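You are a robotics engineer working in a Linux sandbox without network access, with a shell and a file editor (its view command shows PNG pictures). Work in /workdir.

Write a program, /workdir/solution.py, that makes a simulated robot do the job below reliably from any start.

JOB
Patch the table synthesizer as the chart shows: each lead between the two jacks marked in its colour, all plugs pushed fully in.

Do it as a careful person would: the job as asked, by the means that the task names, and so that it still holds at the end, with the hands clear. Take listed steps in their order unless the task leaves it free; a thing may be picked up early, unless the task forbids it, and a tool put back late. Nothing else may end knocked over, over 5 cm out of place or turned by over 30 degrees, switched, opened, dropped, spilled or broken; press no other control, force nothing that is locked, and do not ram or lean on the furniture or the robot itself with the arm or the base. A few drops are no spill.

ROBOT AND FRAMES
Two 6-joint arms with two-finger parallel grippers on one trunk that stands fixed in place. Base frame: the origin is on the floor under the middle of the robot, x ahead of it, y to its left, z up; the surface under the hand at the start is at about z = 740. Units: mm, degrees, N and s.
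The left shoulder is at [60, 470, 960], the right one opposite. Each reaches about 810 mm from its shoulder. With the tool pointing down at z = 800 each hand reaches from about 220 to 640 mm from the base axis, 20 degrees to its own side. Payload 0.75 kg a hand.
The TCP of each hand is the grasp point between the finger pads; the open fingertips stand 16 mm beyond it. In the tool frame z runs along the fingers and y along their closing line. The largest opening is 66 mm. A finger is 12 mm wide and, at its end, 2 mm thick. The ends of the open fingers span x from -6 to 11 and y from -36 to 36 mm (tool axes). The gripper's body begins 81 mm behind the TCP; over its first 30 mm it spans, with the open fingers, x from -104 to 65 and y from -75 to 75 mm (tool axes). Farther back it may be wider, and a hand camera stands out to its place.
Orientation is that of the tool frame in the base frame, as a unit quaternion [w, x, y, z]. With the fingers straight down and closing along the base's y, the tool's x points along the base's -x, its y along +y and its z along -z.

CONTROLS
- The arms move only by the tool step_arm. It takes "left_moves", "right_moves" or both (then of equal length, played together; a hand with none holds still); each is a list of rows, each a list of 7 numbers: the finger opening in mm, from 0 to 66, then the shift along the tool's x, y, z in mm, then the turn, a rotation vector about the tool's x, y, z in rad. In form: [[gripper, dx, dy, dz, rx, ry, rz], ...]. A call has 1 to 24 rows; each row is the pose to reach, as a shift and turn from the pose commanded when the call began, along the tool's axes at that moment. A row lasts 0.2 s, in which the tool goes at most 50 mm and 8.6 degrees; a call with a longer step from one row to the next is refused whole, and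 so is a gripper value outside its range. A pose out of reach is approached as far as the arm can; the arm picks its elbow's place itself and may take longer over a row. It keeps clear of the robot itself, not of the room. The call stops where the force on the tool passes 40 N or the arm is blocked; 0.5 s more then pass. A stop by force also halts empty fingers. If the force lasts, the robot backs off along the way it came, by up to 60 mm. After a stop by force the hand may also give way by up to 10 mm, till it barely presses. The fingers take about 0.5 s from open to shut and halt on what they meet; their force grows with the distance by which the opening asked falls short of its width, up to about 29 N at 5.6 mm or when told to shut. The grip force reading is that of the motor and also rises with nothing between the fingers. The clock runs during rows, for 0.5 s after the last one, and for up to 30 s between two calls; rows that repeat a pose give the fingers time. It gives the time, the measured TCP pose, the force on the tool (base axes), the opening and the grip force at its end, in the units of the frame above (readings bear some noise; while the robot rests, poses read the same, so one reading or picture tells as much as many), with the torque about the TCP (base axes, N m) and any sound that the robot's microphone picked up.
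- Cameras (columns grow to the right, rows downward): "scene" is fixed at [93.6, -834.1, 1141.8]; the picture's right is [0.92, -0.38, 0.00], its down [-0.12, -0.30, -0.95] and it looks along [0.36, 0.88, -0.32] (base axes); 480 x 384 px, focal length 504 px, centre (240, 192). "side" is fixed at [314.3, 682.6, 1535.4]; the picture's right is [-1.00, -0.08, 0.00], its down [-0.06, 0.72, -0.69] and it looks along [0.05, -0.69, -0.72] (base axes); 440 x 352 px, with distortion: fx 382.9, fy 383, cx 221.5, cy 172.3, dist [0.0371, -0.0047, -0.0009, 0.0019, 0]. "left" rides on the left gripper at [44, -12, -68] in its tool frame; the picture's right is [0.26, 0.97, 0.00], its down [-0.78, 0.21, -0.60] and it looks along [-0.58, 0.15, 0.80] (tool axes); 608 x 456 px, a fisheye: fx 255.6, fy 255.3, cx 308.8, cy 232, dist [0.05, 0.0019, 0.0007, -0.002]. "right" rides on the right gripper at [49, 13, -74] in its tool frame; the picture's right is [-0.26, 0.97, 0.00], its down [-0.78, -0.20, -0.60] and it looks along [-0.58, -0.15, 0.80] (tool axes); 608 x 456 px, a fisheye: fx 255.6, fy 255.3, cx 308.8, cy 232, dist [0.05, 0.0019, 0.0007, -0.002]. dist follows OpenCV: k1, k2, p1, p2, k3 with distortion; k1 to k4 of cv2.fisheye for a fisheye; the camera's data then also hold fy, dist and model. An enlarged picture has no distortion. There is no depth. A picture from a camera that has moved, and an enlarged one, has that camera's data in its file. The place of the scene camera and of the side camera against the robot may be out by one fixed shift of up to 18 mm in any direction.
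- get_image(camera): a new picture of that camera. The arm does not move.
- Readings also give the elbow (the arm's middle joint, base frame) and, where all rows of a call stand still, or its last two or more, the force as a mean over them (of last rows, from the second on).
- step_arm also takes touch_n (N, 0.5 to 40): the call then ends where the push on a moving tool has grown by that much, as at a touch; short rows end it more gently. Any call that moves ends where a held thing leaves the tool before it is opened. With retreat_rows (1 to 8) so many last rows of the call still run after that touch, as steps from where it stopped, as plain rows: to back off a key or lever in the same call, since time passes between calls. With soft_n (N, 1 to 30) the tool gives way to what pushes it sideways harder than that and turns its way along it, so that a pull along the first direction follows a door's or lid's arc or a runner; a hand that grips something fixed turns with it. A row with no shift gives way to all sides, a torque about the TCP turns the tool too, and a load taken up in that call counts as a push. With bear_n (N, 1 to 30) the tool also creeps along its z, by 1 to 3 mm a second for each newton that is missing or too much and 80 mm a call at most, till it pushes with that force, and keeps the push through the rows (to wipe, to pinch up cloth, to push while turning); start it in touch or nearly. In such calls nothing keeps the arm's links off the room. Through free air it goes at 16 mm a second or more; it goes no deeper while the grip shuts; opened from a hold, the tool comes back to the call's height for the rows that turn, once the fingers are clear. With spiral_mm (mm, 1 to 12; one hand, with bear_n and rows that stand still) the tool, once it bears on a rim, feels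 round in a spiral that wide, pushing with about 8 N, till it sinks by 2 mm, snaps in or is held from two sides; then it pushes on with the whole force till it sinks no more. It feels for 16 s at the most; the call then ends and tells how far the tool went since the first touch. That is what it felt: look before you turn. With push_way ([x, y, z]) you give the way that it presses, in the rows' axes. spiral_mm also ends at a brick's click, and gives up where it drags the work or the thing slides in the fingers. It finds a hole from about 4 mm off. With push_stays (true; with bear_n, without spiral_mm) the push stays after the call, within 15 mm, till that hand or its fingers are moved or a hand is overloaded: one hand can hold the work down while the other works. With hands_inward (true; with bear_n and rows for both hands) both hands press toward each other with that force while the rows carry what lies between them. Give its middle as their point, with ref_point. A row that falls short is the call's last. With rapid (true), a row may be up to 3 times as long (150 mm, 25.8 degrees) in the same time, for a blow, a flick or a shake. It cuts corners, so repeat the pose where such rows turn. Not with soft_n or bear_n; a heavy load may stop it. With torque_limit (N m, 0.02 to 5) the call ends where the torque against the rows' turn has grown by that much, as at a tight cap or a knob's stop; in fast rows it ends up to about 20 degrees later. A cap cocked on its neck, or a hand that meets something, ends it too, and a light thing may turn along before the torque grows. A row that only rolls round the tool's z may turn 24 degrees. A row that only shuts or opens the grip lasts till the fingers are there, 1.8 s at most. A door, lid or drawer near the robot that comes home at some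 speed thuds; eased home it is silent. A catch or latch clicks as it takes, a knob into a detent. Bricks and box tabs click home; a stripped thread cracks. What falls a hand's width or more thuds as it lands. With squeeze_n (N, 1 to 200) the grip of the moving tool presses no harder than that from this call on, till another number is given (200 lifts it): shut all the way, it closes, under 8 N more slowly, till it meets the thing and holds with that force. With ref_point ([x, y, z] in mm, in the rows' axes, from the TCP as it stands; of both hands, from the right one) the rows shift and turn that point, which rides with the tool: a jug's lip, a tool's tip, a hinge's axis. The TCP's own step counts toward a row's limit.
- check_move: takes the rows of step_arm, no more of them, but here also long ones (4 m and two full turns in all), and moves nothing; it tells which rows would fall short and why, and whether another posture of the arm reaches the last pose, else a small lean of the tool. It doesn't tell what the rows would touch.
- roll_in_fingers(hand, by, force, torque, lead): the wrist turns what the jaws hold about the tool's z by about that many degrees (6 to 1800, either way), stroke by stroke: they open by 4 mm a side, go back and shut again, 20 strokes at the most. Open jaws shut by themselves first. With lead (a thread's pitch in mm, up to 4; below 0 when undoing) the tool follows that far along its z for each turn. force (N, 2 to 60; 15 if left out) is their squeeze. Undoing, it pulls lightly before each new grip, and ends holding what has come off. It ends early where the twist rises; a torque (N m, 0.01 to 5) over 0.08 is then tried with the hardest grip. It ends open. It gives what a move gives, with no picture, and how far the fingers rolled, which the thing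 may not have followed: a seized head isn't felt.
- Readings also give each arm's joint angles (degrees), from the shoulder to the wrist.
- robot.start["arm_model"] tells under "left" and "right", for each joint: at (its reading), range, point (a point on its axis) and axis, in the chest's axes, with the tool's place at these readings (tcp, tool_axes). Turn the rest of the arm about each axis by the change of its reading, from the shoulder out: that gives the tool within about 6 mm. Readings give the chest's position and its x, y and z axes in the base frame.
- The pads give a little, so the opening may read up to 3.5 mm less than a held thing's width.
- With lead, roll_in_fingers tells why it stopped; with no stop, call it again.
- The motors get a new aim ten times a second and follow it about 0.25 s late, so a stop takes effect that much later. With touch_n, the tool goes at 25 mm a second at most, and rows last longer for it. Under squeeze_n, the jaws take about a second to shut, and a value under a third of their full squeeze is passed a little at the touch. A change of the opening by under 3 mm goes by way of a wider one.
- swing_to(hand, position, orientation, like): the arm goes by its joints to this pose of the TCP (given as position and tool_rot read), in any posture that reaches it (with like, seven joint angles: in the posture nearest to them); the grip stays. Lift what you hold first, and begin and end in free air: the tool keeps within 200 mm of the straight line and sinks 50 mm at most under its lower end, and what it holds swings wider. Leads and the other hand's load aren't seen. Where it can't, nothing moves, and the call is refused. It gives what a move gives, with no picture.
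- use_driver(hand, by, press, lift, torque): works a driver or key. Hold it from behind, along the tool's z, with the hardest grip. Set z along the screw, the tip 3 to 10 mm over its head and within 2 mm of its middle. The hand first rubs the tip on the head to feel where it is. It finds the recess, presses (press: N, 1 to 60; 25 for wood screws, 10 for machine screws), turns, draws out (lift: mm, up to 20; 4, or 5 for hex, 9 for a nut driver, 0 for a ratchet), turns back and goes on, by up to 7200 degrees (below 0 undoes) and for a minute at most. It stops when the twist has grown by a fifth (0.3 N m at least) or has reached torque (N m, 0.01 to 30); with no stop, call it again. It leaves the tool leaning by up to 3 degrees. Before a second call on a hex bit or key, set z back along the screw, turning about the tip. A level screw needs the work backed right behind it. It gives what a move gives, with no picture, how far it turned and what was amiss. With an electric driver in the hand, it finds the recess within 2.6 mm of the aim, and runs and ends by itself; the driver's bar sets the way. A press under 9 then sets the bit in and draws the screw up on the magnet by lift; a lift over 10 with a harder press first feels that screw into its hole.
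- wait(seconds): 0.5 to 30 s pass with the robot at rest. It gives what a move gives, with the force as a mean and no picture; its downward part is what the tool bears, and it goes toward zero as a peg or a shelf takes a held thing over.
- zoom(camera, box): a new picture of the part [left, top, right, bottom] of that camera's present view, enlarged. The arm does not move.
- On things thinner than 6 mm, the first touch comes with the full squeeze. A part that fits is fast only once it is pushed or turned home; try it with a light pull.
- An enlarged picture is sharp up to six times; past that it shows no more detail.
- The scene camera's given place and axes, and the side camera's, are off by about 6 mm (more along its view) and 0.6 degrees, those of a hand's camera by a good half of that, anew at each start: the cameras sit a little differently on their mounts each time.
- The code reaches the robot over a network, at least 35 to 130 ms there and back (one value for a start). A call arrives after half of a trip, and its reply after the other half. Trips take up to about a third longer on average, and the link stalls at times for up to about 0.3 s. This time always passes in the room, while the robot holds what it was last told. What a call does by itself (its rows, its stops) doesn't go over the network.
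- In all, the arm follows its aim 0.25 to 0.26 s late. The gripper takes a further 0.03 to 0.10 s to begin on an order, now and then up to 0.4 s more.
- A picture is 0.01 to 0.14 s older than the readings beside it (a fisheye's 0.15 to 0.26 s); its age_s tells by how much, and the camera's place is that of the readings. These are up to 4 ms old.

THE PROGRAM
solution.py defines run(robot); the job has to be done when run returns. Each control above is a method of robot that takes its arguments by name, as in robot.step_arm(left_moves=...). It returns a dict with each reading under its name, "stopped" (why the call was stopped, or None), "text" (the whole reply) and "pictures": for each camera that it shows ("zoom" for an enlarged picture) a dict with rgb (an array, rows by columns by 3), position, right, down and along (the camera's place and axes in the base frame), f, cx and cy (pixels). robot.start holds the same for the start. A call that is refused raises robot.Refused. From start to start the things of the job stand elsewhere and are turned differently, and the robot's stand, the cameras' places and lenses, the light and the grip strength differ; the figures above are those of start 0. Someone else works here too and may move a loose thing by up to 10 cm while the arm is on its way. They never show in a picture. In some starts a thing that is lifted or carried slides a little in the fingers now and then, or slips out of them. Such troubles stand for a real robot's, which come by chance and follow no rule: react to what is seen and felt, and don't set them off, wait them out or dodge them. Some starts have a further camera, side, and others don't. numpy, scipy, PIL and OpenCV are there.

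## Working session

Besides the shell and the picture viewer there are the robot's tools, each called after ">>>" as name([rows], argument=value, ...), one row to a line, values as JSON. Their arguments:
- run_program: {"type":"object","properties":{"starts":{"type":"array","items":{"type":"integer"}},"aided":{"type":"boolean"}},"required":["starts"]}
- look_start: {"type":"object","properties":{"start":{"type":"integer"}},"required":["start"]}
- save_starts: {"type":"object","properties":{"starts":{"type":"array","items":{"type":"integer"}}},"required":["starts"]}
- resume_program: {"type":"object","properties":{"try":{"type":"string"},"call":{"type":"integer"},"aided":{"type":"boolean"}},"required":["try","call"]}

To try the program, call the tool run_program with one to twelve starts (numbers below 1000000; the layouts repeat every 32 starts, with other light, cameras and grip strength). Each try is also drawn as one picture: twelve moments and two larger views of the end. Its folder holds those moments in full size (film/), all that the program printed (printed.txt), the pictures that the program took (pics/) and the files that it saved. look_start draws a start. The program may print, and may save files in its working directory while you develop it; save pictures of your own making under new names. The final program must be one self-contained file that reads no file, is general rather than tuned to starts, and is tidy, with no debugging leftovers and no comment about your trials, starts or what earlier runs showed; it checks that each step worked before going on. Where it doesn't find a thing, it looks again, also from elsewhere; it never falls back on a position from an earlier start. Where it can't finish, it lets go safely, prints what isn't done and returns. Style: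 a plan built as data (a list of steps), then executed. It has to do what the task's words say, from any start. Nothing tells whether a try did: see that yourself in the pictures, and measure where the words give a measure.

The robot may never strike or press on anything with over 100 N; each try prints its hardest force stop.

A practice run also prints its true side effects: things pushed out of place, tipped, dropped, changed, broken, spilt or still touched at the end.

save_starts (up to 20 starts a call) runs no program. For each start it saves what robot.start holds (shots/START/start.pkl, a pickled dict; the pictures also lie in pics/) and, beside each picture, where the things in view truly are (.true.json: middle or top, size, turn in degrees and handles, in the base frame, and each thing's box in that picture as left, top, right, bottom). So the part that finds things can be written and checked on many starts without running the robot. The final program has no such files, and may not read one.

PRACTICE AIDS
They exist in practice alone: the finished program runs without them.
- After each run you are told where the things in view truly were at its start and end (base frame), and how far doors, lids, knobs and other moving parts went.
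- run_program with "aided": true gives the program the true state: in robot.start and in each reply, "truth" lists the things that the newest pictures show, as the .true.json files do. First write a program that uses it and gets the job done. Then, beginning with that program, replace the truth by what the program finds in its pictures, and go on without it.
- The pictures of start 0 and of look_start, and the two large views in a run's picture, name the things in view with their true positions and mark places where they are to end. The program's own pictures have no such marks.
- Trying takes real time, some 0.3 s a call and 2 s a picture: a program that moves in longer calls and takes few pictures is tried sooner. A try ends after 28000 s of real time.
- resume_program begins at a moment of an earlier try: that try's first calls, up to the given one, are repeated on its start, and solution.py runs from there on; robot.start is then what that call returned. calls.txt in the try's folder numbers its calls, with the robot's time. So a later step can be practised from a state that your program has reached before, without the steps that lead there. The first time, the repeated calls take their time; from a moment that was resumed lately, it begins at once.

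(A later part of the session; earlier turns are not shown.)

```bash
cd /workdir && sed -n 250,312p src/70_job.py; cat src/60_bench.py
```

```text
        if facing is None:
            raise Setback("the jack is out of reach")
        pose = upright(held_at(SLANT), facing, JACKS[jack] + (BODY - PIN + proud) * UP)
        standoff = pose.shifted(-35 * pose.R[:, 2])
        self.use(hand)
        self.travel(hand, pose.shifted(-100 * pose.R[:, 2]), standoff, opening=AJAR)
        self.check_bearings(hand, standoff)
        self.straddle(hand, pose)
        self.grip(hand)
        self.bench.seated.pop(jack, None)
        self.draw_up(hand)
        return self.held_plug(hand, held_at(SLANT))

    def draw_up(self, hand):
        """Pulls the held plug out of a jack, in short steps since it jams unless the pull is straight."""
        start, heard, force, height = hand.pose, set(hand.heard), 2, 0
        self.calibration.allow_shift(1)
        while height < PIN - BODY:
            if force > 34:
                raise Setback("the plug is stuck")
            wiggle = 2.5 * (force > 6) * heading(35 * force)
            hand.move(start.shifted((height + 6) * UP), pace=3, push=min(force, 22) * UP + wiggle, squeeze_n=200)
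            self.check_grip(hand)
            before, height = height, hand.pose(GRIP)[2] - start(GRIP)[2]
            force += 4 * (height < before + 2)
        hand.move(start.shifted(40 * UP), pace=15)
        hand.heard = heard

    def grip(self, hand):
        hand.move(opening=0, squeeze_n=200)
        self.check_grip(hand)

    def check_grip(self, hand):
        if not hand.holds_plug():
            raise Setback(f"the fingers stand {hand.gap} mm apart, which is not a plug")

    def carry(self, hand, pose, anchor=None):
        """Takes the held plug to this pose. It keeps the anchor ahead of the fingers, lest the lead wind round them."""
        goals = [raised(pose, CARRYING), pose]
        if anchor is not None:
            start, end = (np.array([hand.pose(GRIP), pose(GRIP)]) - JACKS[anchor]) * [1, 1, 0]
            gate = goals[0].shifted(50 * np.cross(UP, pose.R[:, 1]) - end)
            if (start @ pose.R[:, 1]) * (end @ pose.R[:, 1]) < 0 and np.isfinite(hand.strain(gate)):
                goals.insert(0, gate)
        self.travel(hand, *goals, height=CARRYING, pace=32)
        self.check_grip(hand)
        self.check_bearings(hand, pose)

    def hang_out(self, hand, x, y):
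        """Lifts the lead by the held plug till it hangs free, and lowers it at this place."""
        here = hand.pose(GRIP)
        places = [(*here[:2], HANGING), (x, y, HANGING), (x, y, CARRYING + 10)]
        if here[1] * hand.side < FLANK - 100:
            places[:1] = [(*here[:2], CARRYING), (FRONT - 40, here[1], HANGING), (FRONT - 40, y, HANGING)]
        poses = [self.bench.roughly(hand, place, -20 * hand.side, SLANT) for place in places]
        for pose in poses:
            if pose is not None:
                hand.reach(pose, pace=30)

    def turn_plug(self, hand, anchor):
        """Loosens the grip and wipes the plug's tail over the synthesizer's edge, so that its pin swings down."""
        ledge = self.bench.ledge(hand, anchor)
        if ledge is None:
# ---------------------------------------------------------------- choosing poses

SLANT = 40  # the angle between the fingers and a plug that is ready to go in
SLANTS = (25, 50)  # the range of that angle that will do
BEHIND = 4  # how far the middle of a held plug is to lie behind the hinge
AJAR = 21  # the opening with which the fingers go round a plug
OVERHEAD = 150  # above the loops of the seated leads
CARRYING = 120  # the height at which a plug is carried over the panel
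LOW = 50  # just above the seated plugs
HANGING = 270  # the height at which a lead hangs free of the table
ARCH = 35  # how far beyond the fingers a hanging lead's free plug comes down
SPAN = 225  # how far from a cheek a plug can sit while the other one stays on the table


def held_at(slant):
    axis = np.array([np.sin(np.radians(slant)), 0, np.cos(np.radians(slant))])
    return Plug(HINGE - BEHIND * axis, axis)


def upright(held, facing, point):
    """The tool's pose that stands the held plug upright with its tip at this point."""
    axes = tool_axes(facing, slant_of(held))
    return placed(turn(np.cross(axes @ held.axis, -UP)) @ axes, point, held.at(PIN))


def seated_in(jack):
    return Plug(JACKS[jack] + BODY * UP, -UP)


def hindrance(ends, jack):
    """How much a lead between these two jacks is in the way of a hand that reaches over it for a third."""
    xs, ys, _ = JACKS[sorted(ends, reverse=True)].T
    distance = JACKS[jack, 0] - np.interp(JACKS[jack, 1], ys, xs, np.inf, np.inf)
    return (1 + (JACKS[jack, 1] in ys)) * np.exp(-distance / 40) if distance > -8 else 0


def grips_on(hand, plug):
    """Costs and poses for gripping a plug with its pin on the camera's side and the fingertips clear of the ground."""
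    tips = np.array([(x, y, 16) for x in (-1.5, 8.2) for y in (-8, 8)])
    ground = min(ground_under(plug.middle), plug.middle[2] - RADIUS)
    for tilt in range(0, 66, 8):
        for way in np.linspace(0, 360, 1 + tilt // 2, endpoint=False):
            fingers = heading(way) * np.sin(np.radians(tilt)) - UP * np.cos(np.radians(tilt))
            slant, across = angle_between(fingers, plug.axis), unit(np.cross(fingers, plug.axis))
            if not SLANT - 6 < slant < (115 if tilt < 50 else SLANTS[1]):
                continue
            axes = np.column_stack([np.cross(across, fingers), across, fingers])
            roll = abs(hand.angles_for(Pose(axes, plug.middle))[5] - hand.angles[5])
            cost = (tilt / 22) ** 2 + roll / 2 + 2.5 * (slant > SLANT + 6)
            for skewed, aside in ((0, 0), (0, -2.5), (0, 2.5), (-0.17, 0), (0.17, 0)):
                pose = placed(axes @ about_z(skewed), plug.middle + aside * across, held_at(slant).middle)
                back = max(ground + 0.5 - pose(tips)[:, 2].min(), 0) / -fingers[2]
                if back < 3.5:
                    yield cost + back ** 2 + abs(aside) / 6 + 10 * abs(skewed), pose.shifted(-back * fingers)


def cheapest(options):
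    """Of (cost, choice) pairs, the one of least cost; (inf, None) where none will do."""
    return min([(np.inf, None), *options], key=lambda option: option[0])


class Bench:
    """What stands where, and which poses of a hand keep clear of it."""

    def __init__(self):
        self.chart = CHART_STAND
        self.seated = {}  # jack: colour
        self.loose = {}  # colour: plugs, as last seen
        self.veer = 0  # degrees by which to change the usual approach to a jack

    def crowding(self, hand, poses, gap, but=None):
        """How badly the hand would be hemmed in at each of these poses."""
        balls = hand_balls(gap, hand.mount)
        points = np.array([pose(balls[:, :3]) for pose in poses])
        margins = balls[:, 3] + np.clip((8 - balls[:, 2]) / 5, -2, 8)
        clearance = np.min([points[..., 2] - TABLE, outside(self.chart.inverse()(points), CHART_BOX),
                            *(outside(points, box) for box in CASE)], 0)
        cost = np.max(np.maximum(margins - clearance, 0), 1) ** 2
        rods = [(knob, UP, 5, 11, 0.5) for knob in KNOBS]
        rods += [(plug.at(-9), plug.axis, 18, RADIUS, 0.15) for plugs in self.loose.values() for plug in plugs
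                 if plug.support > SURE and (but is None or norm(plug.middle - but.middle) > 9)]
        rods += [(JACKS[jack], UP, *shape) for jack in self.seated if but is None or norm(seated_in(jack).middle - but.middle) > 9
                 for shape in ((23, RADIUS + 1, 0.5), (36, 3, 0.1), (65, 6, 0.005))]
        for foot, way, length, radius, weight in rods:
            if norm(foot - points[:, 0]).min() < 150:
                offsets = points - foot
                distance = norm(offsets - np.clip(offsets @ way, 0, length)[..., None] * way) - radius
                cost += weight * np.max(np.maximum(np.maximum(margins, 3) - distance, 0), 1) ** 2
        return cost

    def best_of(self, hand, options, gap, but=None):
        """Of (cost, pose, choice) triples, the cost and choice of the best one within reach."""
        options = [(cost + hand.strain(pose), pose, choice) for cost, pose, choice in options]
        options = [option for option in options if np.isfinite(option[0])]
        crowding = self.crowding(hand, [option[1] for option in options], gap, but) if options else []
        return cheapest((cost + more, choice) for (cost, _, choice), more in zip(options, crowding))

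    @staticmethod
    def roughly(hand, point, facing, lean, on_tool=GRIP):
        """An easy pose that brings a point of the tool to this point, turned about as asked; None if there is none."""
        options = [((turned ** 2 + 2 * leaned ** 2 + 2 * sway ** 2) / 300,
                    placed(tool_axes(facing + turned, lean + leaned, sway), np.array(point, float), on_tool))
                   for turned in (-50, -20, 0, 20, 50) for leaned in (-24, -12, 0, 12, 24, 40) for sway in (-24, -12, 0, 12, 24)]
        return cheapest((cost + hand.strain(pose), pose) for cost, pose in options)[1]

    def grasp(self, hand, plug):
        """The cost and the pose of the best grip on a plug; (inf, None) where none will do.

        The pin belongs on the camera's side. Gripped the other way round, the plug can only be moved.
        """
        options = [(cost + extra, pose, pose) for extra, axis in ((0, plug.axis), (20, -plug.axis))
                   for cost, pose in grips_on(hand, Plug(plug.middle, axis))]
        cost, pose = self.best_of(hand, options, AJAR, plug)
        return (cost, pose) if cost < 45 else (np.inf, None)

    def facing(self, hand, held, jack, anchor=None):
        """The cost and the facing with which the hand best seats the held plug in this jack."""
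        def cost(facing):
            behind = 0 if anchor is None else max(angle_between(heading(facing), JACKS[anchor] - JACKS[jack]) - 100, 0)
            return ((facing + (15 + self.veer) * hand.side) / 50) ** 2 + (behind / 50) ** 2

        bottom = JACKS[jack] - (PIN - BODY) * UP
        return self.best_of(hand, [(cost(facing), upright(held, facing, bottom), facing)
                                   for facing in range(-120, 121, 6)], AJAR - 3, seated_in(jack))

    def ledge(self, hand, anchor):
        """The best place on the synthesizer's edge for turning the held plug, and the facing there."""
        places = [([FRONT, y, 0], 0) for y in range(-126, 127, 14)]
        places += [([x, FLANK * hand.side, CASE[1, 1, 2]], -90 * hand.side) for x in range(-48, 113, 16)]
        options = []
        for edge, facing in places:
            cost = norm(hand.pose.p - edge) / 30
            cost += sum(3 * (norm(JACKS[jack] - edge - 25 * heading(facing)) < 20) for jack in self.seated)
            if anchor is not None:
                cost += max(norm(JACKS[anchor] - edge) - 180, 0) / 8
            pose = placed(tool_axes(facing, 20), edge - 14 * heading(facing) - 25 * UP)
            options.append((cost, pose, (np.array(edge), facing)))
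        return self.best_of(hand, options, 12)[1]

    def resting_place(self, hand, anchor, facing):
        """A pose in which the hand can lay the held plug on the table."""
        places = [(0, [x, (FLANK + 60) * hand.side, TABLE + 25]) for x in (0, 50)]
        places += [(15, [FRONT - 35, y, TABLE + 25]) for y in range(-150, 151, 50)]
        options = []
        for cost, place in places:
            if anchor is not None:
                cost += ((norm(JACKS[anchor] - place) - 160) / 22) ** 2
            pose = placed(tool_axes(facing, 10), place)
            options.append((cost, pose, pose))
        return self.best_of(hand, options, AJAR)[1]
```

```bash
cd /workdir && cat src/10_geometry.py src/12_search.py src/15_outline.py src/20_panel.py src/25_gripper.py
```

```text
# ---------------------------------------------------------------- geometry

UP = np.array([0.0, 0.0, 1.0])


def unit(v):
    v = np.asarray(v, float)
    return v / (np.linalg.norm(v, axis=-1, keepdims=True) + 1e-12)


def norm(v):
    return np.linalg.norm(v, axis=-1)


def skew(v):
    """Cross-product matrices of one vector or of many."""
    v = np.asarray(v, float)
    m = np.zeros(v.shape + (3,))
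    m[..., 2, 1], m[..., 0, 2], m[..., 1, 0] = v[..., 0], v[..., 1], v[..., 2]
    return m - np.swapaxes(m, -1, -2)


def turn(vector):
    """The rotation matrix of a rotation vector."""
    return cv2.Rodrigues(np.array(vector, float))[0]


def about_y(angle):
    c, s = np.cos(angle), np.sin(angle)
    return np.array([[c, 0, s], [0, 1, 0], [-s, 0, c]])


def about_z(angle):
    c, s = np.cos(angle), np.sin(angle)
    return np.array([[c, -s, 0], [s, c, 0], [0, 0, 1]])


def turn_vector(matrix):
    return Rotation.from_matrix(matrix).as_rotvec()


def angle_between(a, b):
    return np.degrees(np.arccos(np.clip(np.sum(unit(a) * unit(b), -1), -1, 1)))


def heading(degrees):
    return np.array([np.cos(np.radians(degrees)), np.sin(np.radians(degrees)), 0.0])


class Pose:
    """A rigid placement: axes (as columns) and origin."""

    def __init__(self, axes=np.eye(3), origin=(0, 0, 0)):
        self.R = np.array(axes, float)
        self.p = np.array(origin, float)

    def __matmul__(self, other):
        return Pose(self.R @ other.R, self.R @ other.p + self.p)

    def __call__(self, points):
        return np.asarray(points, float) @ self.R.T + self.p

    def inverse(self):
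        return Pose(self.R.T, -self.R.T @ self.p)

    def shifted(self, by):
        return Pose(self.R, self.p + by)

    def nudged(self, twist):
        """Shifted by twist[:3] and turned about its own origin by twist[3:]."""
        return Pose(turn(twist[3:]) @ self.R, self.p + twist[:3])

    def twist_to(self, other):
        return np.r_[other.p - self.p, turn_vector(other.R @ self.R.T)]


class View:
    """A picture, its lens and the pose of its camera."""

    def __init__(self, picture, pose=None):
        self.rgb = picture["rgb"]
        self.focal = np.array([picture["f"], picture.get("fy", picture["f"])])
        self.centre = np.array([picture["cx"], picture["cy"]]) - 0.5
        self.fisheye = picture.get("model") == "fisheye"
        self.dist = picture.get("dist", np.zeros(4))
        axes = np.column_stack([picture["right"], picture["down"], picture["along"]])
        self.told = Pose(Rotation.from_matrix(axes).as_matrix(), picture["position"])
        self.pose = pose or self.told

    def _bend(self, t):
        k, t2 = self.dist, t * t
        if self.fisheye:
            return 1 + t2 * (k[0] + t2 * (k[1] + t2 * (k[2] + t2 * k[3])))
        return 1 + t2 * (k[0] + t2 * k[1])

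    def project(self, points):
        d = (np.asarray(points, float) - self.pose.p) @ self.pose.R
        r = np.hypot(d[..., 0], d[..., 1]) + 1e-9
        t = np.minimum(np.arctan2(r, d[..., 2]), 1.5)
        if not self.fisheye:
            t = np.minimum(np.tan(t), 3)
        return self.centre + self.focal * d[..., :2] * (t * self._bend(t) / r)[..., None]

    def bearings(self, pixels):
        """Unit rays through these pixels, in the camera's axes."""
        n = (np.asarray(pixels, float) - self.centre) / self.focal
        t = r = norm(n)[..., None] + 1e-9
        for _ in range(6):
            t = r / self._bend(t)
        if not self.fisheye:
            t = np.arctan(t)
        return np.concatenate([n / r * np.sin(t), np.cos(t)], -1)

    def on_level(self, pixels, z):
        """Where the rays through these pixels meet the level z."""
        rays = self.bearings(pixels) @ self.pose.R.T
        return self.pose.p + rays * (z - self.pose.p[2]) / np.minimum(rays[..., 2:], -1e-3)

    def shows(self, pixels, margin=2):
        size = np.array(self.rgb.shape[1::-1])
        inside = np.all((pixels >= margin) & (pixels <= size - 1 - margin), -1)
        if self.fisheye:
            inside &= norm(pixels - self.centre) < 0.49 * size[0] - margin
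        return inside


def sample(image, pixels):
    """The image's values at any array of pixel positions."""
    pixels = np.asarray(pixels, np.float32)
    flat = pixels.reshape(-1, pixels.shape[-2] if pixels.ndim > 1 else 1, 2)
    out = cv2.remap(image, flat, None, cv2.INTER_LINEAR, borderMode=cv2.BORDER_REPLICATE)
    return out.reshape(pixels.shape[:-1] + image.shape[2:])


def level_grid(x_range, y_range, z, step):
    xs, ys = np.arange(*x_range, step), np.arange(*y_range, step)
    return np.stack(np.broadcast_arrays(xs[:, None], ys[None], float(z)), -1)


def peaks(score, floor, spacing):
    """Local maxima of a score map as (row, column) to a fraction of a cell, and their scores."""
    top = (score == cv2.dilate(score, np.ones((spacing, spacing)))) & (score > floor)
    top[[0, -1]] = top[:, [0, -1]] = False
    r, c = np.nonzero(top)

    def vertex(before, after):
        return 0.5 * (after - before) / np.maximum(2 * score[r, c] - before - after, 1e-6)

    return np.column_stack([r + vertex(score[r - 1, c], score[r + 1, c]),
                            c + vertex(score[r, c - 1], score[r, c + 1])]), score[r, c]


def scatter(mean, spread, count):
    return mean + spread * np.random.default_rng(1).normal(size=(count, len(mean)))


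def evolve(score, guesses, tolerances, brood):
    """Breeds guesses toward the best score(guesses, tolerance) as the tolerance shrinks."""
    rng = np.random.default_rng(0)
    for stage, tolerance in enumerate(tolerances):
        scores = score(guesses, tolerance)
        best = guesses[np.argsort(-scores)[:brood // (stage + 3)]]
        a, b, c = best[rng.integers(len(best), size=(3, brood))]
        guesses = np.r_[best, a + (b - c) * rng.uniform(0.1, 0.8, (brood, 1))]
    return best[:4].mean(0), scores.max()


def slopes_of(function, values, steps):
    """How the function's outputs change with each of the values."""
    base = function(values)
    return np.stack([(function(values + step) - base) / step.sum() for step in np.diag(steps)], -1)


def contrast(field, pairs, tolerance):
    """How much higher the field is so many mm inside each outline than outside it. NaN is unseen.

    An outline is made of pairs of pixels: a point on it and one that lies 1 mm outside.
    """
    points, outward = pairs[..., 0, :], (pairs[..., 1, :] - pairs[..., 0, :]) * tolerance
    return np.nan_to_num(sample(field, points - outward) - sample(field, points + outward), nan=0.2).mean(-1)


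def find_edges(field, pairs, reach):
    """How far outward of each point (in pixels) the field drops most, and by how much."""
    shape, pairs = pairs.shape[:-2], pairs.reshape(-1, 2, 2)
    outward = pairs[:, 1] - pairs[:, 0]
    step = np.maximum(0.5, norm(outward) * reach / 10)[:, None]
    places = np.arange(-15, 16)
    profile = sample(field, pairs[:, :1] + unit(outward)[:, None] * (step * places)[..., None])
    drop = np.nan_to_num(profile[:, :-6] + profile[:, 1:-5] + profile[:, 2:-4]
                         - profile[:, 4:-2] - profile[:, 5:-1] - profile[:, 6:]) / 3
    offsets, rows = step * places[3:-3], np.arange(len(pairs))
    nearness = np.exp(-0.7 * (offsets / (1 + reach * norm(outward)[:, None])) ** 2)
    best = 1 + np.argmax((drop * nearness)[:, 1:-1], 1)
    before, top, after = drop[rows, best - 1], drop[rows, best], drop[rows, best + 1]
    vertex = np.clip(0.5 * (after - before) / np.maximum(2 * top - before - after, 1e-4), -1, 1)
    return (offsets[rows, best] + vertex * step[:, 0]).reshape(shape), top.reshape(shape)


def fit_outline(outline, field, starts, spread, reaches):
    """From each start, fits values so that outline(values) lies on the field's edges."""
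    information, values = np.diag(1 / np.square(spread)), starts
    for reach in reaches:
        pairs = outline(values)
        outward = pairs[..., 1, :] - pairs[..., 0, :]
        offsets, drops = find_edges(field, pairs, reach)
        slopes = slopes_of(lambda v: np.sum(outline(v)[..., 0, :] * unit(outward), -1), values, np.multiply(spread, 1e-3))
        weights = np.clip(3 * drops - 0.4, 0, 1) / (0.5 + (norm(outward) * reach / 5) ** 2 + offsets ** 2)
        weighted = np.swapaxes(slopes * weights[..., None], -1, -2)
        pull = weighted @ offsets[..., None] + information @ (starts - values)[..., None]
        values = values + np.linalg.solve(information + weighted @ slopes, pull)[..., 0]
    return values


# ---------------------------------------------------------------- the synthesizer
# All work is done in the panel's frame: the origin is the middle of the jack field on the
# panel's face, x points to the knobs, y to the left and z up.

COLUMNS, ROWS = 6, 4
JACKS = np.array([[(1.5 - row) * 32, (2.5 - column) * 56, 0.0]
                  for column in range(COLUMNS) for row in range(ROWS)])
KNOBS = JACKS[::ROWS] + [39, 0, 0]
LABELS = 117.0  # the x of the dark labels behind the knobs
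TABLE, FRONT, BACK, FLANK = -55.5, -71.0, 124.0, 180.0
# The case and its two cheeks, each by two opposite corners.
CASE = np.array([[[FRONT, -FLANK, -999], [BACK, FLANK, 0]]]
                + [[[FRONT - 3.5, y, -999], [BACK + 3.5, y + 12, 3]] for y in (-FLANK, FLANK - 12)])


def ground_under(points):
    x, y = points[..., 0], points[..., 1]
    return np.where((x > FRONT) & (x < BACK) & (np.abs(y) < FLANK), 0, TABLE)


def outside(points, box):
    """How far each point lies outside a box given by two opposite corners."""
    beyond = np.maximum(box[0] - points, points - box[1])
    return norm(np.maximum(beyond, 0)) + np.minimum(beyond.max(-1), 0)


def ring_template(step, radii, shades, blur):
    n = int(radii[-1] / step)
    r = np.hypot(*np.mgrid[-4 * n - 1.5:4 * n + 2, -4 * n - 1.5:4 * n + 2]) * step / 4
    fine = np.float32(np.r_[shades, shades[-1]][np.searchsorted(radii, r)])
    return cv2.GaussianBlur(cv2.resize(fine, None, fx=0.25, fy=0.25, interpolation=cv2.INTER_AREA), (0, 0), blur / step)


def find_rings(view, margin, step):
    """Bearings and match scores of all that looks like a jack's printed ring near the panel."""
    grid = level_grid((-57 - margin, 57 + margin), (-149 - margin, 149 + margin), 0, step)
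    grey = cv2.cvtColor(view.rgb, cv2.COLOR_RGB2GRAY).astype(np.float32)
    pixels = view.project(grid)
    flat = sample(cv2.GaussianBlur(grey, (0, 0), 0.7), pixels)
    flat[::2, ::2] += 4  # keeps blank areas from matching by chance
    template = ring_template(step, (2, 3.9, 6.3, 8), (0.5, 0.7, 0, 1), 0.5)
    score = cv2.matchTemplate(flat, template, cv2.TM_CCOEFF_NORMED)
    cells, scores = peaks(score, 0.55, int(9 / step))
    points = grid[0, 0] + np.c_[(cells + len(template) // 2) * step, np.zeros(len(cells))]
    whole = view.shows(view.project(points[:, None] + [7 * heading(a) for a in range(0, 360, 60)])).all(1)
    return unit(view.pose.inverse()(points[whole])), scores[whole]


def bearing_model(camera, points):
    """Bearings of the points from the camera, and how they change as the camera is nudged."""
    offsets = points - camera.p
    rays = unit(offsets)
    across = (np.eye(3) - rays[:, :, None] * rays[:, None]) / norm(offsets)[:, None, None]
    return rays @ camera.R, camera.R.T @ np.concatenate([-across, skew(rays)], 2)


def fit_camera(camera, guess, information, points, bearings, noise, rounds):
    """The camera pose that best explains the bearings, its covariance and its squared misfit."""
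    for _ in range(rounds):
        expected, slopes = bearing_model(camera, points)
        misfit = (bearings - expected) / noise
        weights = 1 / (1 + norm(misfit) ** 2 / 9)
        rows = slopes.reshape(-1, 6) / noise
        weighted = rows.T * np.repeat(weights, 3)
        covariance = np.linalg.inv(information + weighted @ rows)
        camera = camera.nudged(covariance @ (weighted @ misfit.ravel() + information @ camera.twist_to(guess)))
    off = camera.twist_to(guess)
    misfit = norm(bearings - bearing_model(camera, points)[0]) / noise
    return camera, covariance, off @ information @ off + np.sum(np.minimum(misfit ** 2, 25))


def match_lattice(points, bearings, scores, guess, covariance, noise=0.004):
    """Pairs seen marks with lattice points, growing from single pairs outward.

    Gives the best camera pose, its pairs (point, mark) and its lead over the next best reading.
    """
    information = np.linalg.inv(covariance)

    def gates(camera, spread):
        expected, slopes = bearing_model(camera, points)
        spreads = slopes @ spread @ np.swapaxes(slopes, 1, 2) + noise ** 2 * np.eye(3)
        offs = bearings[None] - expected[:, None]
        spreads = spreads + 0.01 * expected[:, :, None] * expected[:, None]
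        return np.sum(offs @ np.linalg.inv(spreads) * offs, -1), np.log(np.linalg.det(spreads))

    first = gates(guess, covariance)[0]
    readings, tried = [(0.0, guess, [])], set()
    for mark in np.argsort(-scores * (first.min(0) < 20))[:3]:
        for point in np.nonzero(first[:, mark] < 20)[0]:
            if (point, mark) in tried:
                continue
            pairs, camera = [(point, mark)], guess
            while True:
                used, marks = np.transpose(pairs)
                camera, spread, misfit = fit_camera(camera, guess, information, points[used], bearings[marks],
                                                    noise * (4 if len(pairs) == 1 else 1), 4 if len(pairs) < 4 else 2)
                distance, size = gates(camera, spread)
                distance[used] = distance[:, marks] = np.inf
                cost = np.where(distance < 16, distance + size[:, None] - 15 * scores, np.inf)
                if not np.isfinite(cost.min()):
                    break
                pairs.append(np.unravel_index(np.argmin(cost), cost.shape))
            tried.update(pairs)
            readings.append((np.sum(24 * scores[marks] - 8) - misfit, camera, pairs))
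    readings.sort(key=lambda reading: -reading[0])
    worth, camera, pairs = readings[0]
    rivals = [other[0] for other in readings[1:] if len(set(other[2]) & set(pairs)) <= len(pairs) // 2]
    return camera, pairs, worth - max(rivals + [0])


def identify_jacks(view, covariance, jacks):
    """The camera's rough pose, those of these jacks that it sees, and their bearings; None where that is unclear."""
    view = copy.copy(view)
    doubt = np.sqrt(covariance[0, 0] + covariance[1, 1] + view.pose.p[2] ** 2 * (covariance[3, 3] + covariance[4, 4]))
    bearings, scores = find_rings(view, min(10 + 3 * doubt, 220), 0.8)
    needed = 1 if doubt < 4 else 3 if doubt < 30 else 6
    if len(scores) < needed:
        return None
    view.pose, pairs, lead = match_lattice(jacks if doubt < 30 else JACKS, bearings, scores, view.pose, covariance)
    if len(pairs) < needed or lead < 5:
        return None
    bearings, scores = find_rings(view, 60, 0.5)
    spots = view.on_level(view.project(view.pose(bearings)), 0)[:, None]
    strays = (scores > 0.75) & (norm(spots - JACKS).min(1) > 4)
    neighbours = np.concatenate([JACKS + sign * (JACKS[0] - JACKS[jack]) for jack in (1, ROWS) for sign in (1, -1)])
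    miscounted = np.any(norm(spots[strays] - neighbours) < 3)
    scores = scores * (norm(spots - jacks).min(1) < 2.5)
    good = scores > np.clip(np.sort(np.r_[0, 0, 0, 0, scores])[-4] - 0.01, 0, 0.7)
    if miscounted or good.sum() < max(min(needed, 2), strays.sum()):
        return None
    return view.pose, jacks[norm(spots - jacks).argmin(1)[good]], bearings[good]


# ---------------------------------------------------------------- the gripper's shape (tool axes)

GRIP = np.array([3.0, 0.0, 11.0])  # where the axis of a held plug passes between the pads
HINGE = np.array([8.3, 0.0, 11.0])  # the point about which a lightly held plug turns when its tail is pushed up
# The edges of a fingertip that the hand's camera sees; y counts from the pad outward.
FINGER_EDGES = np.array([[[12.8, 14.6, -9], [8.3, 2, 16]], [[8, 0, 16], [-1.55, 0, 16]],
                         [[-1.55, 0, 16], [-10.8, 2.5, -9]]])
# A finger as tapered blocks, each given by its two end faces: z, the range of x, the range of y.
FINGER = [[(16, -1.55, 8.2, 0, 2), (-35, -20.5, 18, 5.1, 27.5)],
          [(-35, -21, 24, 5.1, 30), (-72, -31, 30, 6, 34)]]
# The rest of the hand as balls (x, y, z, radius): its rail, its bracket and its wrist.
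HOUSING = np.array([(x, y, -91, 10) for x in (-22, 0, 22) for y in range(-68, 69, 17)]
                   + [(x, y, -100, 14) for x in (-50, -75, -98) for y in (-18, 18)] + [(0, 0, -150, 50), (0, 0, -220, 55)])


def corners(block):
    return np.array([(x, y, face[0]) for face in block for x in face[1:3] for y in face[3:]], float)


def finger_mask(view, tool, gap, sides=(1, -1)):
    """The pixels that the fingers cover."""
    mask = np.zeros(view.rgb.shape[:2], np.uint8)
    for side in sides:
        for block in FINGER:
            points = tool((corners(block) + [0, gap / 2, 0]) * [1, side, 1])
            pixels = view.project(np.linspace(points[:, None], points[None], 5).reshape(-1, 3))
            cv2.fillConvexPoly(mask, cv2.convexHull(np.int32(pixels)), 1)
    return cv2.dilate(mask, np.ones((3, 3)), iterations=int(view.focal[0] / 120)) > 0


def hand_balls(gap, mount):
    """The whole hand as balls (x, y, z, radius); those of the fingers are mere points."""
    faces = np.r_[np.linspace(*FINGER[0], 8), np.linspace(*FINGER[1], 4)[1:]]
    fingers = [(x, side * (y + gap / 2), face[0], 0) for face in faces for x in np.linspace(*face[1:3], 3)
               for y in face[3:] for side in (1, -1)]
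    return np.r_[fingers, HOUSING, [(*mount([0, 0, -7]), 16)]]
```

```bash
cd /workdir && cat src/30_plug.py src/32_held.py src/35_chart.py; cat dev/mk.sh dev/f4.py; cat dev/st_strain.py
```

```text
# ---------------------------------------------------------------- the plugs

# For each colour: the range of its hue in degrees, and the saturations at which it begins and is full.
PALETTE = {"red": (-8, 9, 0.15, 0.5), "orange": (16, 34, 0.35, 0.62), "yellow": (43, 75, 0.1, 0.4),
           "green": (105, 160, 0.12, 0.42), "blue": (200, 238, 0.2, 0.52), "purple": (255, 295, 0.1, 0.38),
           "pink": (305, 345, 0.05, 0.2)}
COLOURS = [*PALETTE, "black"]
PALE = ("yellow", "pink")  # these turn white in strong light
BODY, RADIUS, PIN, TAIL = 13.0, 6.0, 27.0, 23.0  # from the body's middle to its ends, side, tip and tail
SURE = 0.55  # the support from which a fit counts as a plug


def alike(one, other):
    """Whether a plug of one colour could be taken for one of the other."""
    return "black" in (one, other) or (COLOURS.index(one) - COLOURS.index(other) + 1) % len(PALETTE) < 3


def colour_cast(rgb):
    """The gains of red, green and blue that tint the picture's greys warm or cool."""
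    some = rgb[::4, ::4].reshape(-1, 3)
    some = np.float32(np.r_[some[(some.max(1) > 40) & (some.max(1) < 250)], np.ones((100, 3))])
    some /= some.mean(1, keepdims=True)
    greyness = some.min(1) / some.max(1) * (np.abs(some[:, 1] - 1) < 0.08)
    return np.median(some[greyness > np.clip(np.quantile(greyness, 0.9) - 0.2, 0.5, 0.7)], 0)


def exposure(rgb):
    """How near each channel is to the level at which this picture cuts it off, from 0 to 1."""
    return np.float32(rgb) / np.maximum(cv2.blur(rgb, (3, 3)).max((0, 1)), 220)


def balanced_hsv(rgb):
    """Hue, saturation and value without the picture's cast. An overexposed channel is brighter than it reads."""
    cast, glare = colour_cast(rgb), np.clip((exposure(rgb) - 0.94) / 0.045, 0, 1)
    neutral = cv2.GaussianBlur(rgb / cast / 255, (0, 0), 0.7)
    palest = neutral + glare * (neutral.max(2, keepdims=True) - neutral)
    reddest = np.dstack([palest[..., 0] * max(cast[0], 1.06) ** glare[..., 0], neutral[..., 1:]])
    return cv2.cvtColor(reddest, cv2.COLOR_RGB2HSV)[..., 0], *cv2.split(cv2.cvtColor(palest, cv2.COLOR_RGB2HSV))[1:]


def square(pixels):
    return np.ones((int(pixels) // 2 * 2 + 3,) * 2)


def bleached(rgb, coloured, scale):
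    """The overexposed strips, no wider than a plug, that run along these coloured pixels."""
    white = np.uint8(np.sum(cv2.GaussianBlur(exposure(rgb), (0, 0), 0.7) > 0.95, 2) > 1)
    strips = cv2.connectedComponents(cv2.morphologyEx(white, cv2.MORPH_TOPHAT, square(14 * scale)))[1]
    contact = np.bincount(strips.ravel(), cv2.dilate(np.uint8(coloured), square(2)).ravel())
    return (strips > 0) & (np.bincount(strips.ravel()) < 6 * scale * contact)[strips]


def colour_fields(view, hidden, colours=COLOURS, darkness=0.4):
    """For each colour, how much each pixel looks like a lead of it, from 0 to 1. NaN is unseen.

    A black lead is taken to be darker than its backdrop by at least the part `darkness`.
    """
    hue, saturation, value = balanced_hsv(view.rgb)
    chroma, scale, fields = saturation * value, view.focal[0] / (view.pose.p[2] - TABLE), {}
    for colour in colours:
        if colour == "black":
            backdrop = np.where(hidden | (chroma > 0.2), np.median(value[~hidden]), value)
            backdrop = cv2.morphologyEx(backdrop, cv2.MORPH_OPEN, square(4 * scale))
            backdrop = cv2.morphologyEx(backdrop, cv2.MORPH_CLOSE, square(32 * scale))
            dark = np.maximum(1 - value / (backdrop + 1e-3), 0) * np.clip((0.05 + 0.25 * value - chroma) / 0.03, 0, 1) * ~hidden
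            dark = cv2.morphologyEx(cv2.morphologyEx(dark, cv2.MORPH_OPEN, square(scale)), cv2.MORPH_CLOSE, square(4 * scale))
            darkest = cv2.dilate(cv2.blur(dark, square(4 * scale).shape), square(14 * scale))
            field = np.clip((dark / np.clip(darkest, darkness, 0.7) - 0.55) / 0.25, 0, 1)
        else:
            low, high, faint, full = PALETTE[colour]
            if colour == "pink":  # it is deeper and redder in the shade
                high = high + 6 * np.clip((saturation - 0.35) / 0.1, 0, 1) * (saturation < 0.62)
            off = np.abs((hue - (low + high) / 2 + 180) % 360 - 180) - (high - low) / 2
            field = np.clip(1 - off / 6, 0, 1) * np.clip((np.minimum(saturation, chroma / 0.12) - faint) / (full - faint), 0, 1)
            strongest = cv2.dilate(chroma * (field > 0.5), square(view.focal[0] / 60))
            field = np.minimum(1.5 * field, 1) * np.clip(chroma / np.maximum(0.75 * strongest, 0.05), 0, 1)
            if colour in PALE:
                field = np.maximum(field, bleached(view.rgb, field > 0.3, scale))
            sheen = (exposure(view.rgb).max(2) > 0.88) & (off < 20) & (saturation > 0.03)
            field = np.where(sheen, cv2.morphologyEx(field, cv2.MORPH_CLOSE, square(9 * scale)), field)
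        fields[colour] = np.where(hidden, np.float32("nan"), field)
    return fields


def crossings(fields):
    """The pairs of colours (lower, upper) where one lead lies across another's plugs, and so cuts it in pieces."""
    shadows = cv2.dilate(np.uint8(np.any([fields[colour] > 0.5 for colour in PALETTE], 0)), np.ones((17, 17)))
    pieces = {}
    for colour, field in fields.items():
        labels = cv2.connectedComponents(cv2.erode(np.uint8(field > 0.8), np.ones((2, 2))))[1]
        areas = np.bincount(labels.ravel(), 1 - 1.3 * (colour == "black") * shadows.ravel())
        pieces[colour] = labels * (areas[labels] > 60)
    halos = {colour: cv2.dilate(np.uint8(labels > 0), np.ones((9, 9))) for colour, labels in pieces.items()}
    ends = {colour: cv2.dilate(cv2.erode(np.uint8(labels > 0), np.ones((11, 11))), np.ones((99, 99))) * labels
            for colour, labels in pieces.items()}
    cuts = {(a, b): len(np.unique(pieces[a][halos[b] * pieces[a] > 0])) for a in fields for b in fields}
    return {(a, b) for a, b in cuts if cuts[a, b] > cuts[b, a] and np.any(ends[a] * halos[b])}


def turned_outline(view, middle, axis, sides, rims):
    """The outline of a turned part, as pairs of pixels: a point on it and one 1 mm outside.

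    Sides are (place along the axis, radius); rims also tell which way they face and at what angles to sample.
    """
    middle, axis = middle[..., None, :], unit(axis)[..., None, :]
    sight = middle - view.pose.p
    side = unit(np.cross(axis, sight))
    across, forward = np.cross(side, axis), np.cross(unit(sight), side)
    along, radii = np.transpose(sides)[..., None]
    points = [middle + axis * along + side * radii * sign for sign in (1, -1)]
    normals = [side * sign + 0 * along for sign in (1, -1)]
    for place, radius, facing, degrees in rims:
        cos, sin = np.cos(np.radians(degrees))[:, None], np.sin(np.radians(degrees))[:, None]
        slant = np.sum(unit(sight + axis * place) * axis, -1, keepdims=True)
        points.append(middle + axis * place + radius * (side * cos - across * sin * facing * np.sign(slant)))
        normals.append(unit(side * cos * np.abs(slant) + forward * sin * facing))
    points, normals = np.concatenate(points, -2), np.concatenate(normals, -2)
    return view.project(np.stack([points, points + normals], -2))


def coloured_outline(view, middle, axis):
    sides = [(a, RADIUS) for a in np.linspace(-11, 11, 7)] + [(-16, 3.6), (-19, 3.15), (-22, 2.75), (-26, 2), (-29, 2)]
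    rims = [(BODY, RADIUS, 1, (20, 32, 45, 58, 122, 135, 148, 160)), (-12.3, RADIUS, -1, (20, 30, 40, 140, 150, 160))]
    return turned_outline(view, middle, axis, sides, rims)


def fine_outline(view, middle, axis):
    """The outline of a plug so near that its pin and the steps of its body show."""
    sides = ([(a, 1.75) for a in np.linspace(17, 24.5, 7)] + [(26, 1.3)] + [(a, RADIUS) for a in np.linspace(-11, 12, 10)]
             + [(a, 5.82 + 0.14 * a) for a in np.linspace(-22, -16, 5)])
    rims = [(PIN, 0.9, 1, (50, 75, 105, 130)), (BODY, RADIUS, 1, (20, 30, 40, 50, 60, 120, 130, 140, 150, 160)),
            (-12.3, RADIUS, -1, (15, 25, 35, 45, 135, 145, 155, 165)), (-TAIL, 2.6, -1, (25, 155))]
    return turned_outline(view, middle, axis, sides, rims)


class Plug:
    """A plug's place: the middle of its body and the direction of its pin."""

    def __init__(self, middle, axis, support=0.0):
        self.middle, self.axis, self.support = np.array(middle, float), unit(axis), support

    def at(self, along):
        return self.middle + np.multiply.outer(along, self.axis)


def standing_in(view, field, jack, heights):
    """How well the field shows a plug standing in this jack, for each of these heights above home."""
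    middles = JACKS[jack] + np.outer(heights + BODY, UP)
    return contrast(np.nan_to_num(field), coloured_outline(view, middles, 0 * middles - UP), 0.5)


def height_of(middles, axes):
    """How far the lowest points of plugs lie above the table or the panel."""
    ends = middles[..., None, :] + np.array([[-BODY], [BODY], [PIN]]) * axes[..., None, :]
    radii = np.array([RADIUS, RADIUS, 1]) * np.hypot(axes[..., :1], axes[..., 1:2])
    return np.min(ends[..., 2] - radii - ground_under(ends), -1)


def unrest(middles, axes):
    """How unlikely it is that plugs rest like this: sunk in, afloat or with the pin raised."""
    return 0.06 * np.tanh(np.abs(height_of(middles, axes)) / 20) + 0.2 * np.maximum(axes[..., 2], 0) ** 2


def plug_of(values):
    """The middle and the axis of plugs given as x, y, z, bearing and dip."""
    bearing, dip = values[..., 3], values[..., 4]
    return values[..., :3], np.stack([np.cos(bearing) * np.cos(dip), np.sin(bearing) * np.cos(dip), -np.sin(dip)], -1)


def spot_plugs(view, field, plausible):
    """The thick spots of the field at plausible places, the likeliest first: score, place and guesses at a plug."""
    thickness = cv2.distanceTransform(np.uint8(np.nan_to_num(field) > 0.5), cv2.DIST_L2, 5)
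    cells, radii = peaks(cv2.GaussianBlur(thickness, (0, 0), 1), 1.8, 7)
    spots = view.on_level(cells[:, ::-1], RADIUS)
    spots = np.where(ground_under(spots)[:, None] < 0, view.on_level(cells[:, ::-1], TABLE + RADIUS), spots)
    sizes = (radii + 0.5) * norm(spots - view.pose.p) / view.focal[0]
    dips, bearings, along = np.meshgrid((0, 0.4, 0.8, 1.2), np.arange(24) * np.pi / 12, (-7, 0, 7), indexing="ij")
    found = []
    for index in np.argsort(np.abs(sizes - 6.5)):
        spot, sight = spots[index], spots[index] - view.pose.p
        if not (3.8 < sizes[index] < 15 and plausible(spot)) or any(norm(spot - other[1]) < 8 for other in found):
            continue
        guesses = np.stack(np.broadcast_arrays(*spot, bearings, dips), -1)
        guesses[..., :3] += along[..., None] * plug_of(guesses)[1] + 18 * dips[..., None] * sight / sight[2]
        guesses = guesses.reshape(4, 72, 5)
        scores = contrast(field, coloured_outline(view, *plug_of(guesses)), 2.5)
        ahead = np.cos(guesses[..., 3] - guesses[0, np.argmax(scores.max(0)), 3]) > 0
        best = [guesses[range(4), np.argmax(scores + 9 * half, 1)] for half in (ahead, ~ahead)]
        found.append((scores.max(), spot, np.concatenate(best)))
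        if len(found) == 25:
            break
    return sorted((find for find in found if find[0] > 0.38), key=lambda find: -find[0])


def extent_at(view, field, spot):
    """How many mm the patch of the field that covers this spot measures across."""
    _, labels, boxes, _ = cv2.connectedComponentsWithStats(np.uint8(field > 0.5))
    column, row = np.int32(view.project(spot))
    return norm(boxes[labels[row, column], 2:4]) * norm(spot - view.pose.p) / view.focal[0]


def is_printed(view, plug):
    """Whether what seems a black plug is a jack's ring, which looks like one seen end-on, or a label."""
    ends = view.on_level(view.project(plug.at([-BODY, BODY])), 0)
    return abs(plug.axis @ unit(plug.middle - view.pose.p)) > 0.98 or np.all(np.abs(ends - [LABELS, 0, 0]) < [5, FLANK, 1])


def find_plugs(view, field, plausible, black):
    """The loose plugs that the field of an enlarged picture shows, the surest first."""
    def outline(values):
        return coloured_outline(view, *plug_of(values))

    starts = [guesses for _, _, guesses in spot_plugs(view, field, plausible)[:5]]
    if not starts:
        return []
    values = fit_outline(outline, field, np.concatenate(starts), [20, 20, 20, 0.4, 0.25], (5, 4, 3, 2, 1.5, 1, 0.7, 0.5))
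    supports = contrast(field, outline(values), 0.35) - unrest(*plug_of(values))
    plugs = []
    for index in np.argsort(-supports):
        middle, axis = plug_of(values[index])
        sight, height = middle - view.pose.p, height_of(middle, axis)
        if norm(sight) > 170 and abs(height) < 0.06 * -sight[2]:  # from afar the ground tells the distance better
            middle = middle - sight * height / sight[2]
        apart = [norm(np.cross(other.at([-8, 0, 8]) - middle, unit(sight))).min() > 8 for other in plugs]
        plug = Plug(middle, axis, min(supports[index] + 0.12 * black, 1))  # shadows blur a black plug's outline
        if supports[index] > 0.4 and all(apart) and plausible(middle) and not (black and is_printed(view, plug)):
            plugs.append(plug)
    return plugs


def sharpness(view, pairs, tolerance, faint=0.1):
    """How clearly the picture has an edge within so many mm of each outline, from 0 to 1. A faint one counts half."""
    points, outward = pairs[..., 0, :], (pairs[..., 1, :] - pairs[..., 0, :]) * tolerance
    image = cv2.GaussianBlur(np.sqrt(np.float32(view.rgb) / 255), (0, 0), 0.7 * np.median(norm(outward[0])))
    change = norm(sample(image, points + outward) - sample(image, points - outward))
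    return np.mean(change / (change + faint), -1)


def plug_by_edges(view, field, expected, seen):
    """The loose plug, near one of these two, that suits the picture's edges best; None unless the field fills it."""
    def score(values, tolerance):
        sunk = np.maximum(TABLE + RADIUS - 1.5 - values[:, 2], 0)
        return sharpness(view, fine_outline(view, *plug_of(values)), tolerance, 0.05) - unrest(*plug_of(values)) - 0.03 * sunk

    def refined(guess):
        mean = [*guess.middle, np.arctan2(guess.axis[1], guess.axis[0]), -np.arcsin(guess.axis[2])]
        return evolve(score, scatter(mean, np.array([3, 3, 5, 0.15, 0.3]), 1500), np.geomspace(1.2, 0.15, 13), 400)

    tail, head = view.on_level(view.project(seen.at([-BODY, BODY])), ground_under(seen.middle) + RADIUS)
    lying = [Plug((head + tail) / 2, axis) for axis in (head - tail, tail - head)]
    values, support = max(map(refined, [expected, seen, *lying]), key=lambda fit: fit[1])
    plug = Plug(*plug_of(values), support)
    inside = sample(field, view.project(plug.at(np.linspace(-10, 10, 60)) + scatter(np.zeros(3), 2.5, 60)))
    return plug if np.nan_to_num(inside, nan=0.5).mean() > 0.5 else None


def slant_of(held):
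    return np.degrees(np.arctan2(held.axis[0], held.axis[2]))


def find_held_plug(view, mount, expected, doubt):
    """The plug between the fingers, in tool axes, if it lies within about `doubt` degrees of the one expected."""
    view = copy.copy(view)
    view.pose = mount
    slant = np.radians(slant_of(expected))
    off, _, along = (expected.middle - HINGE) @ about_y(slant)
    mean = np.array([along, off, 0, slant, 0])
    spread = np.array([min(0.3 * doubt, 5), min(0.2 * doubt, 2), 0.4, np.radians(doubt), 0.02])

    def unpack(values):
        along, off, aside, angle, wobble = np.moveaxis(values, -1, 0)
        sin, cos = np.sin(angle), np.cos(angle)
        middle = HINGE + np.stack([along * sin + off * cos, aside, along * cos - off * sin], -1)
        return middle, np.stack([sin, wobble, cos], -1)

    def score(guesses, tolerance):
        oddness = norm((guesses - mean) / spread) ** 2
        return sharpness(view, fine_outline(view, *unpack(guesses)), tolerance) - 0.002 * oddness

    values, support = evolve(score, scatter(mean, spread, 3000), np.geomspace(0.6, 0.1, 11), 500)
    return Plug(*unpack(values), support)


# ---------------------------------------------------------------- the chart
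# It is an enlarged drawing of the panel and leans on a stand behind the synthesizer.

CHART_MARKS = 1.16 * np.r_[JACKS, KNOBS]
CHART_STAND = Pose(turn([0, -np.pi / 3, 0]), [315, 0, 51])
CHART_BOX = np.array([[-125, -220, -120], [170, 220, 4]])
# Each ink's red, green and blue as parts of the paper's.
INKS = {"red": (0.85, 0.27, 0.26), "orange": (1.1, 0.59, 0.2), "yellow": (1.06, 0.92, 0.16), "green": (0.26, 0.7, 0.37),
        "blue": (0.24, 0.42, 0.88), "purple": (0.54, 0.33, 0.8), "pink": (1.08, 0.68, 0.9), "black": (0.23, 0.22, 0.24)}


def find_discs(view, stand):
    """Bearings and roundness of all marks that would be round on a chart standing about there."""
    grid = stand(level_grid((-220, 220), (-360, 360), 0, 1))
    ink = cv2.GaussianBlur(sample(view.rgb.min(2), view.project(grid)), (0, 0), 0.6)
    paper = cv2.dilate(ink, np.ones((27, 27)))
    discs = np.zeros((0, 3))
    for level in (0.6, 0.75):
        for outline in cv2.findContours(np.uint8(ink < level * paper), cv2.RETR_LIST, cv2.CHAIN_APPROX_NONE)[0]:
            area = -cv2.contourArea(outline, True)
            middle, reach = cv2.minEnclosingCircle(outline)
            if max(80, 0.65 * np.pi * reach ** 2) < area < 500 and np.all(norm(discs[:, :2] - middle) > 9):
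                discs = np.r_[discs, [[*outline[:, 0].mean(0), area / (np.pi * reach ** 2)]]]
    return unit(view.pose.inverse()(stand((discs - [360, 220, 0])[:, [1, 0, 2]] * [1, 1, 0]))), discs[:, 2]


def locate_chart(view, stand):
    """The pose of the chart if it is found near this one."""
    bearings, roundness = find_discs(view, stand)
    if len(bearings) < 12:
        return None
    guess = stand.inverse() @ view.pose
    spread = np.array([60, 80, 4, 0.01, 0.03, 0.25])
    slopes = spread * slopes_of(lambda twist: guess.twist_to(stand.nudged(twist).inverse() @ view.pose),
                                np.zeros(6), spread * 1e-3)
    camera, pairs, lead = match_lattice(CHART_MARKS, bearings, roundness, guess,
                                        slopes @ slopes.T + np.diag(np.repeat([25, 0.04], 3) ** 2))
    return view.pose @ camera.inverse() if len(pairs) >= 14 and lead > 10 else None


def ink_misfits(view, chart, hidden):
    """For each jack, how unlike each colour its mark is, and last how unlike an empty ring. NaN is unseen."""
    def shades(radius):
        circle = np.array([radius * heading(a) for a in range(0, 360, 20)])
        return np.median(sample(view.rgb, view.project(chart(CHART_MARKS[:len(JACKS), None] + circle))), 1) / 255

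    middle, paper = shades(3), np.maximum(shades(11), shades(13))
    rim = np.min([shades(radius).mean(1) for radius in (5, 6, 7)], 0)
    glare = np.where(paper.min(1, keepdims=True) > 0.96, np.linspace(1, 2.6, 12), np.linspace(0.9, 1.25, 12))
    expected = np.minimum(paper[:, None, None] * glare[:, None, :, None] * np.array(list(INKS.values()))[:, None], 1)
    ringed = np.clip(1.5 * (middle.mean(1) - rim) / paper.mean(1) - 0.06, 0, 0.3)
    misfits = np.c_[norm(expected - middle[:, None, None]).min(2) / paper.mean(1, keepdims=True) + ringed[:, None], 0.6 - 2 * ringed]
    pixels = view.project(chart(CHART_MARKS[:len(JACKS)]))
    return np.where((view.shows(pixels, 10) & (sample(np.uint8(hidden), pixels) == 0))[:, None], misfits, np.nan)


def patches_from(misfits):
    """The two jacks of each colour that suit these misfits best; None unless the reading is clear."""
    kinds = np.minimum(np.arange(len(JACKS)) // 2, len(INKS))
    jacks, slots = linear_sum_assignment(misfits[:, kinds])
    if np.any(misfits[jacks, kinds[slots]] > np.minimum(misfits.min(1) + 0.05, 0.4)):
        return None
    return {colour: tuple(jacks[kinds[slots] == kind]) for kind, colour in enumerate(INKS)}


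#!/bin/sh
cd /workdir; cat src/[0-8]*.py dev/dbg.py "$@" > solution.py && python3 -m py_compile solution.py
TIME_LIMIT=1500
from load import *
import re
rows=[]
for d in sorted(glob.glob('/workdir/runs/02*')):
    calls={}
    with open(d+'/calls.pkl','rb') as f:
        while True:
            try: c=pickle.load(f);calls[c['n']]=c
            except Exception: break
    L=open(d+'/log.txt').read().split('\n');cur=None
    for i,l in enumerate(L):
        if '>> seat' in l or '>> hand_over' in l: cur=None
        if '<< ease_in' in l:
            n=int(l[1:].split()[0])
            if cur is None:
                cur=[float(re.search(r'strain (\S+)',L[i-1])[1]),d.split('/')[-1],n,calls[n]['hand'],np.degrees(calls[n]['q']).round(),re.search(r'th\d+.*\]\]',l)[0],''];rows.append(cur)
            cur[-1]+='T' if 'True' in l else 'F'
rows.sort(key=lambda r:-abs(int(r[5].split(",")[1])))
for r in rows[:34]: print(*r)
print()
rows.sort(key=lambda r:-r[0])
for r in rows[:34]: print(*r)
print(len(rows))
for r in rows:
    if r[-1].count('F')>1: print(*r)
```

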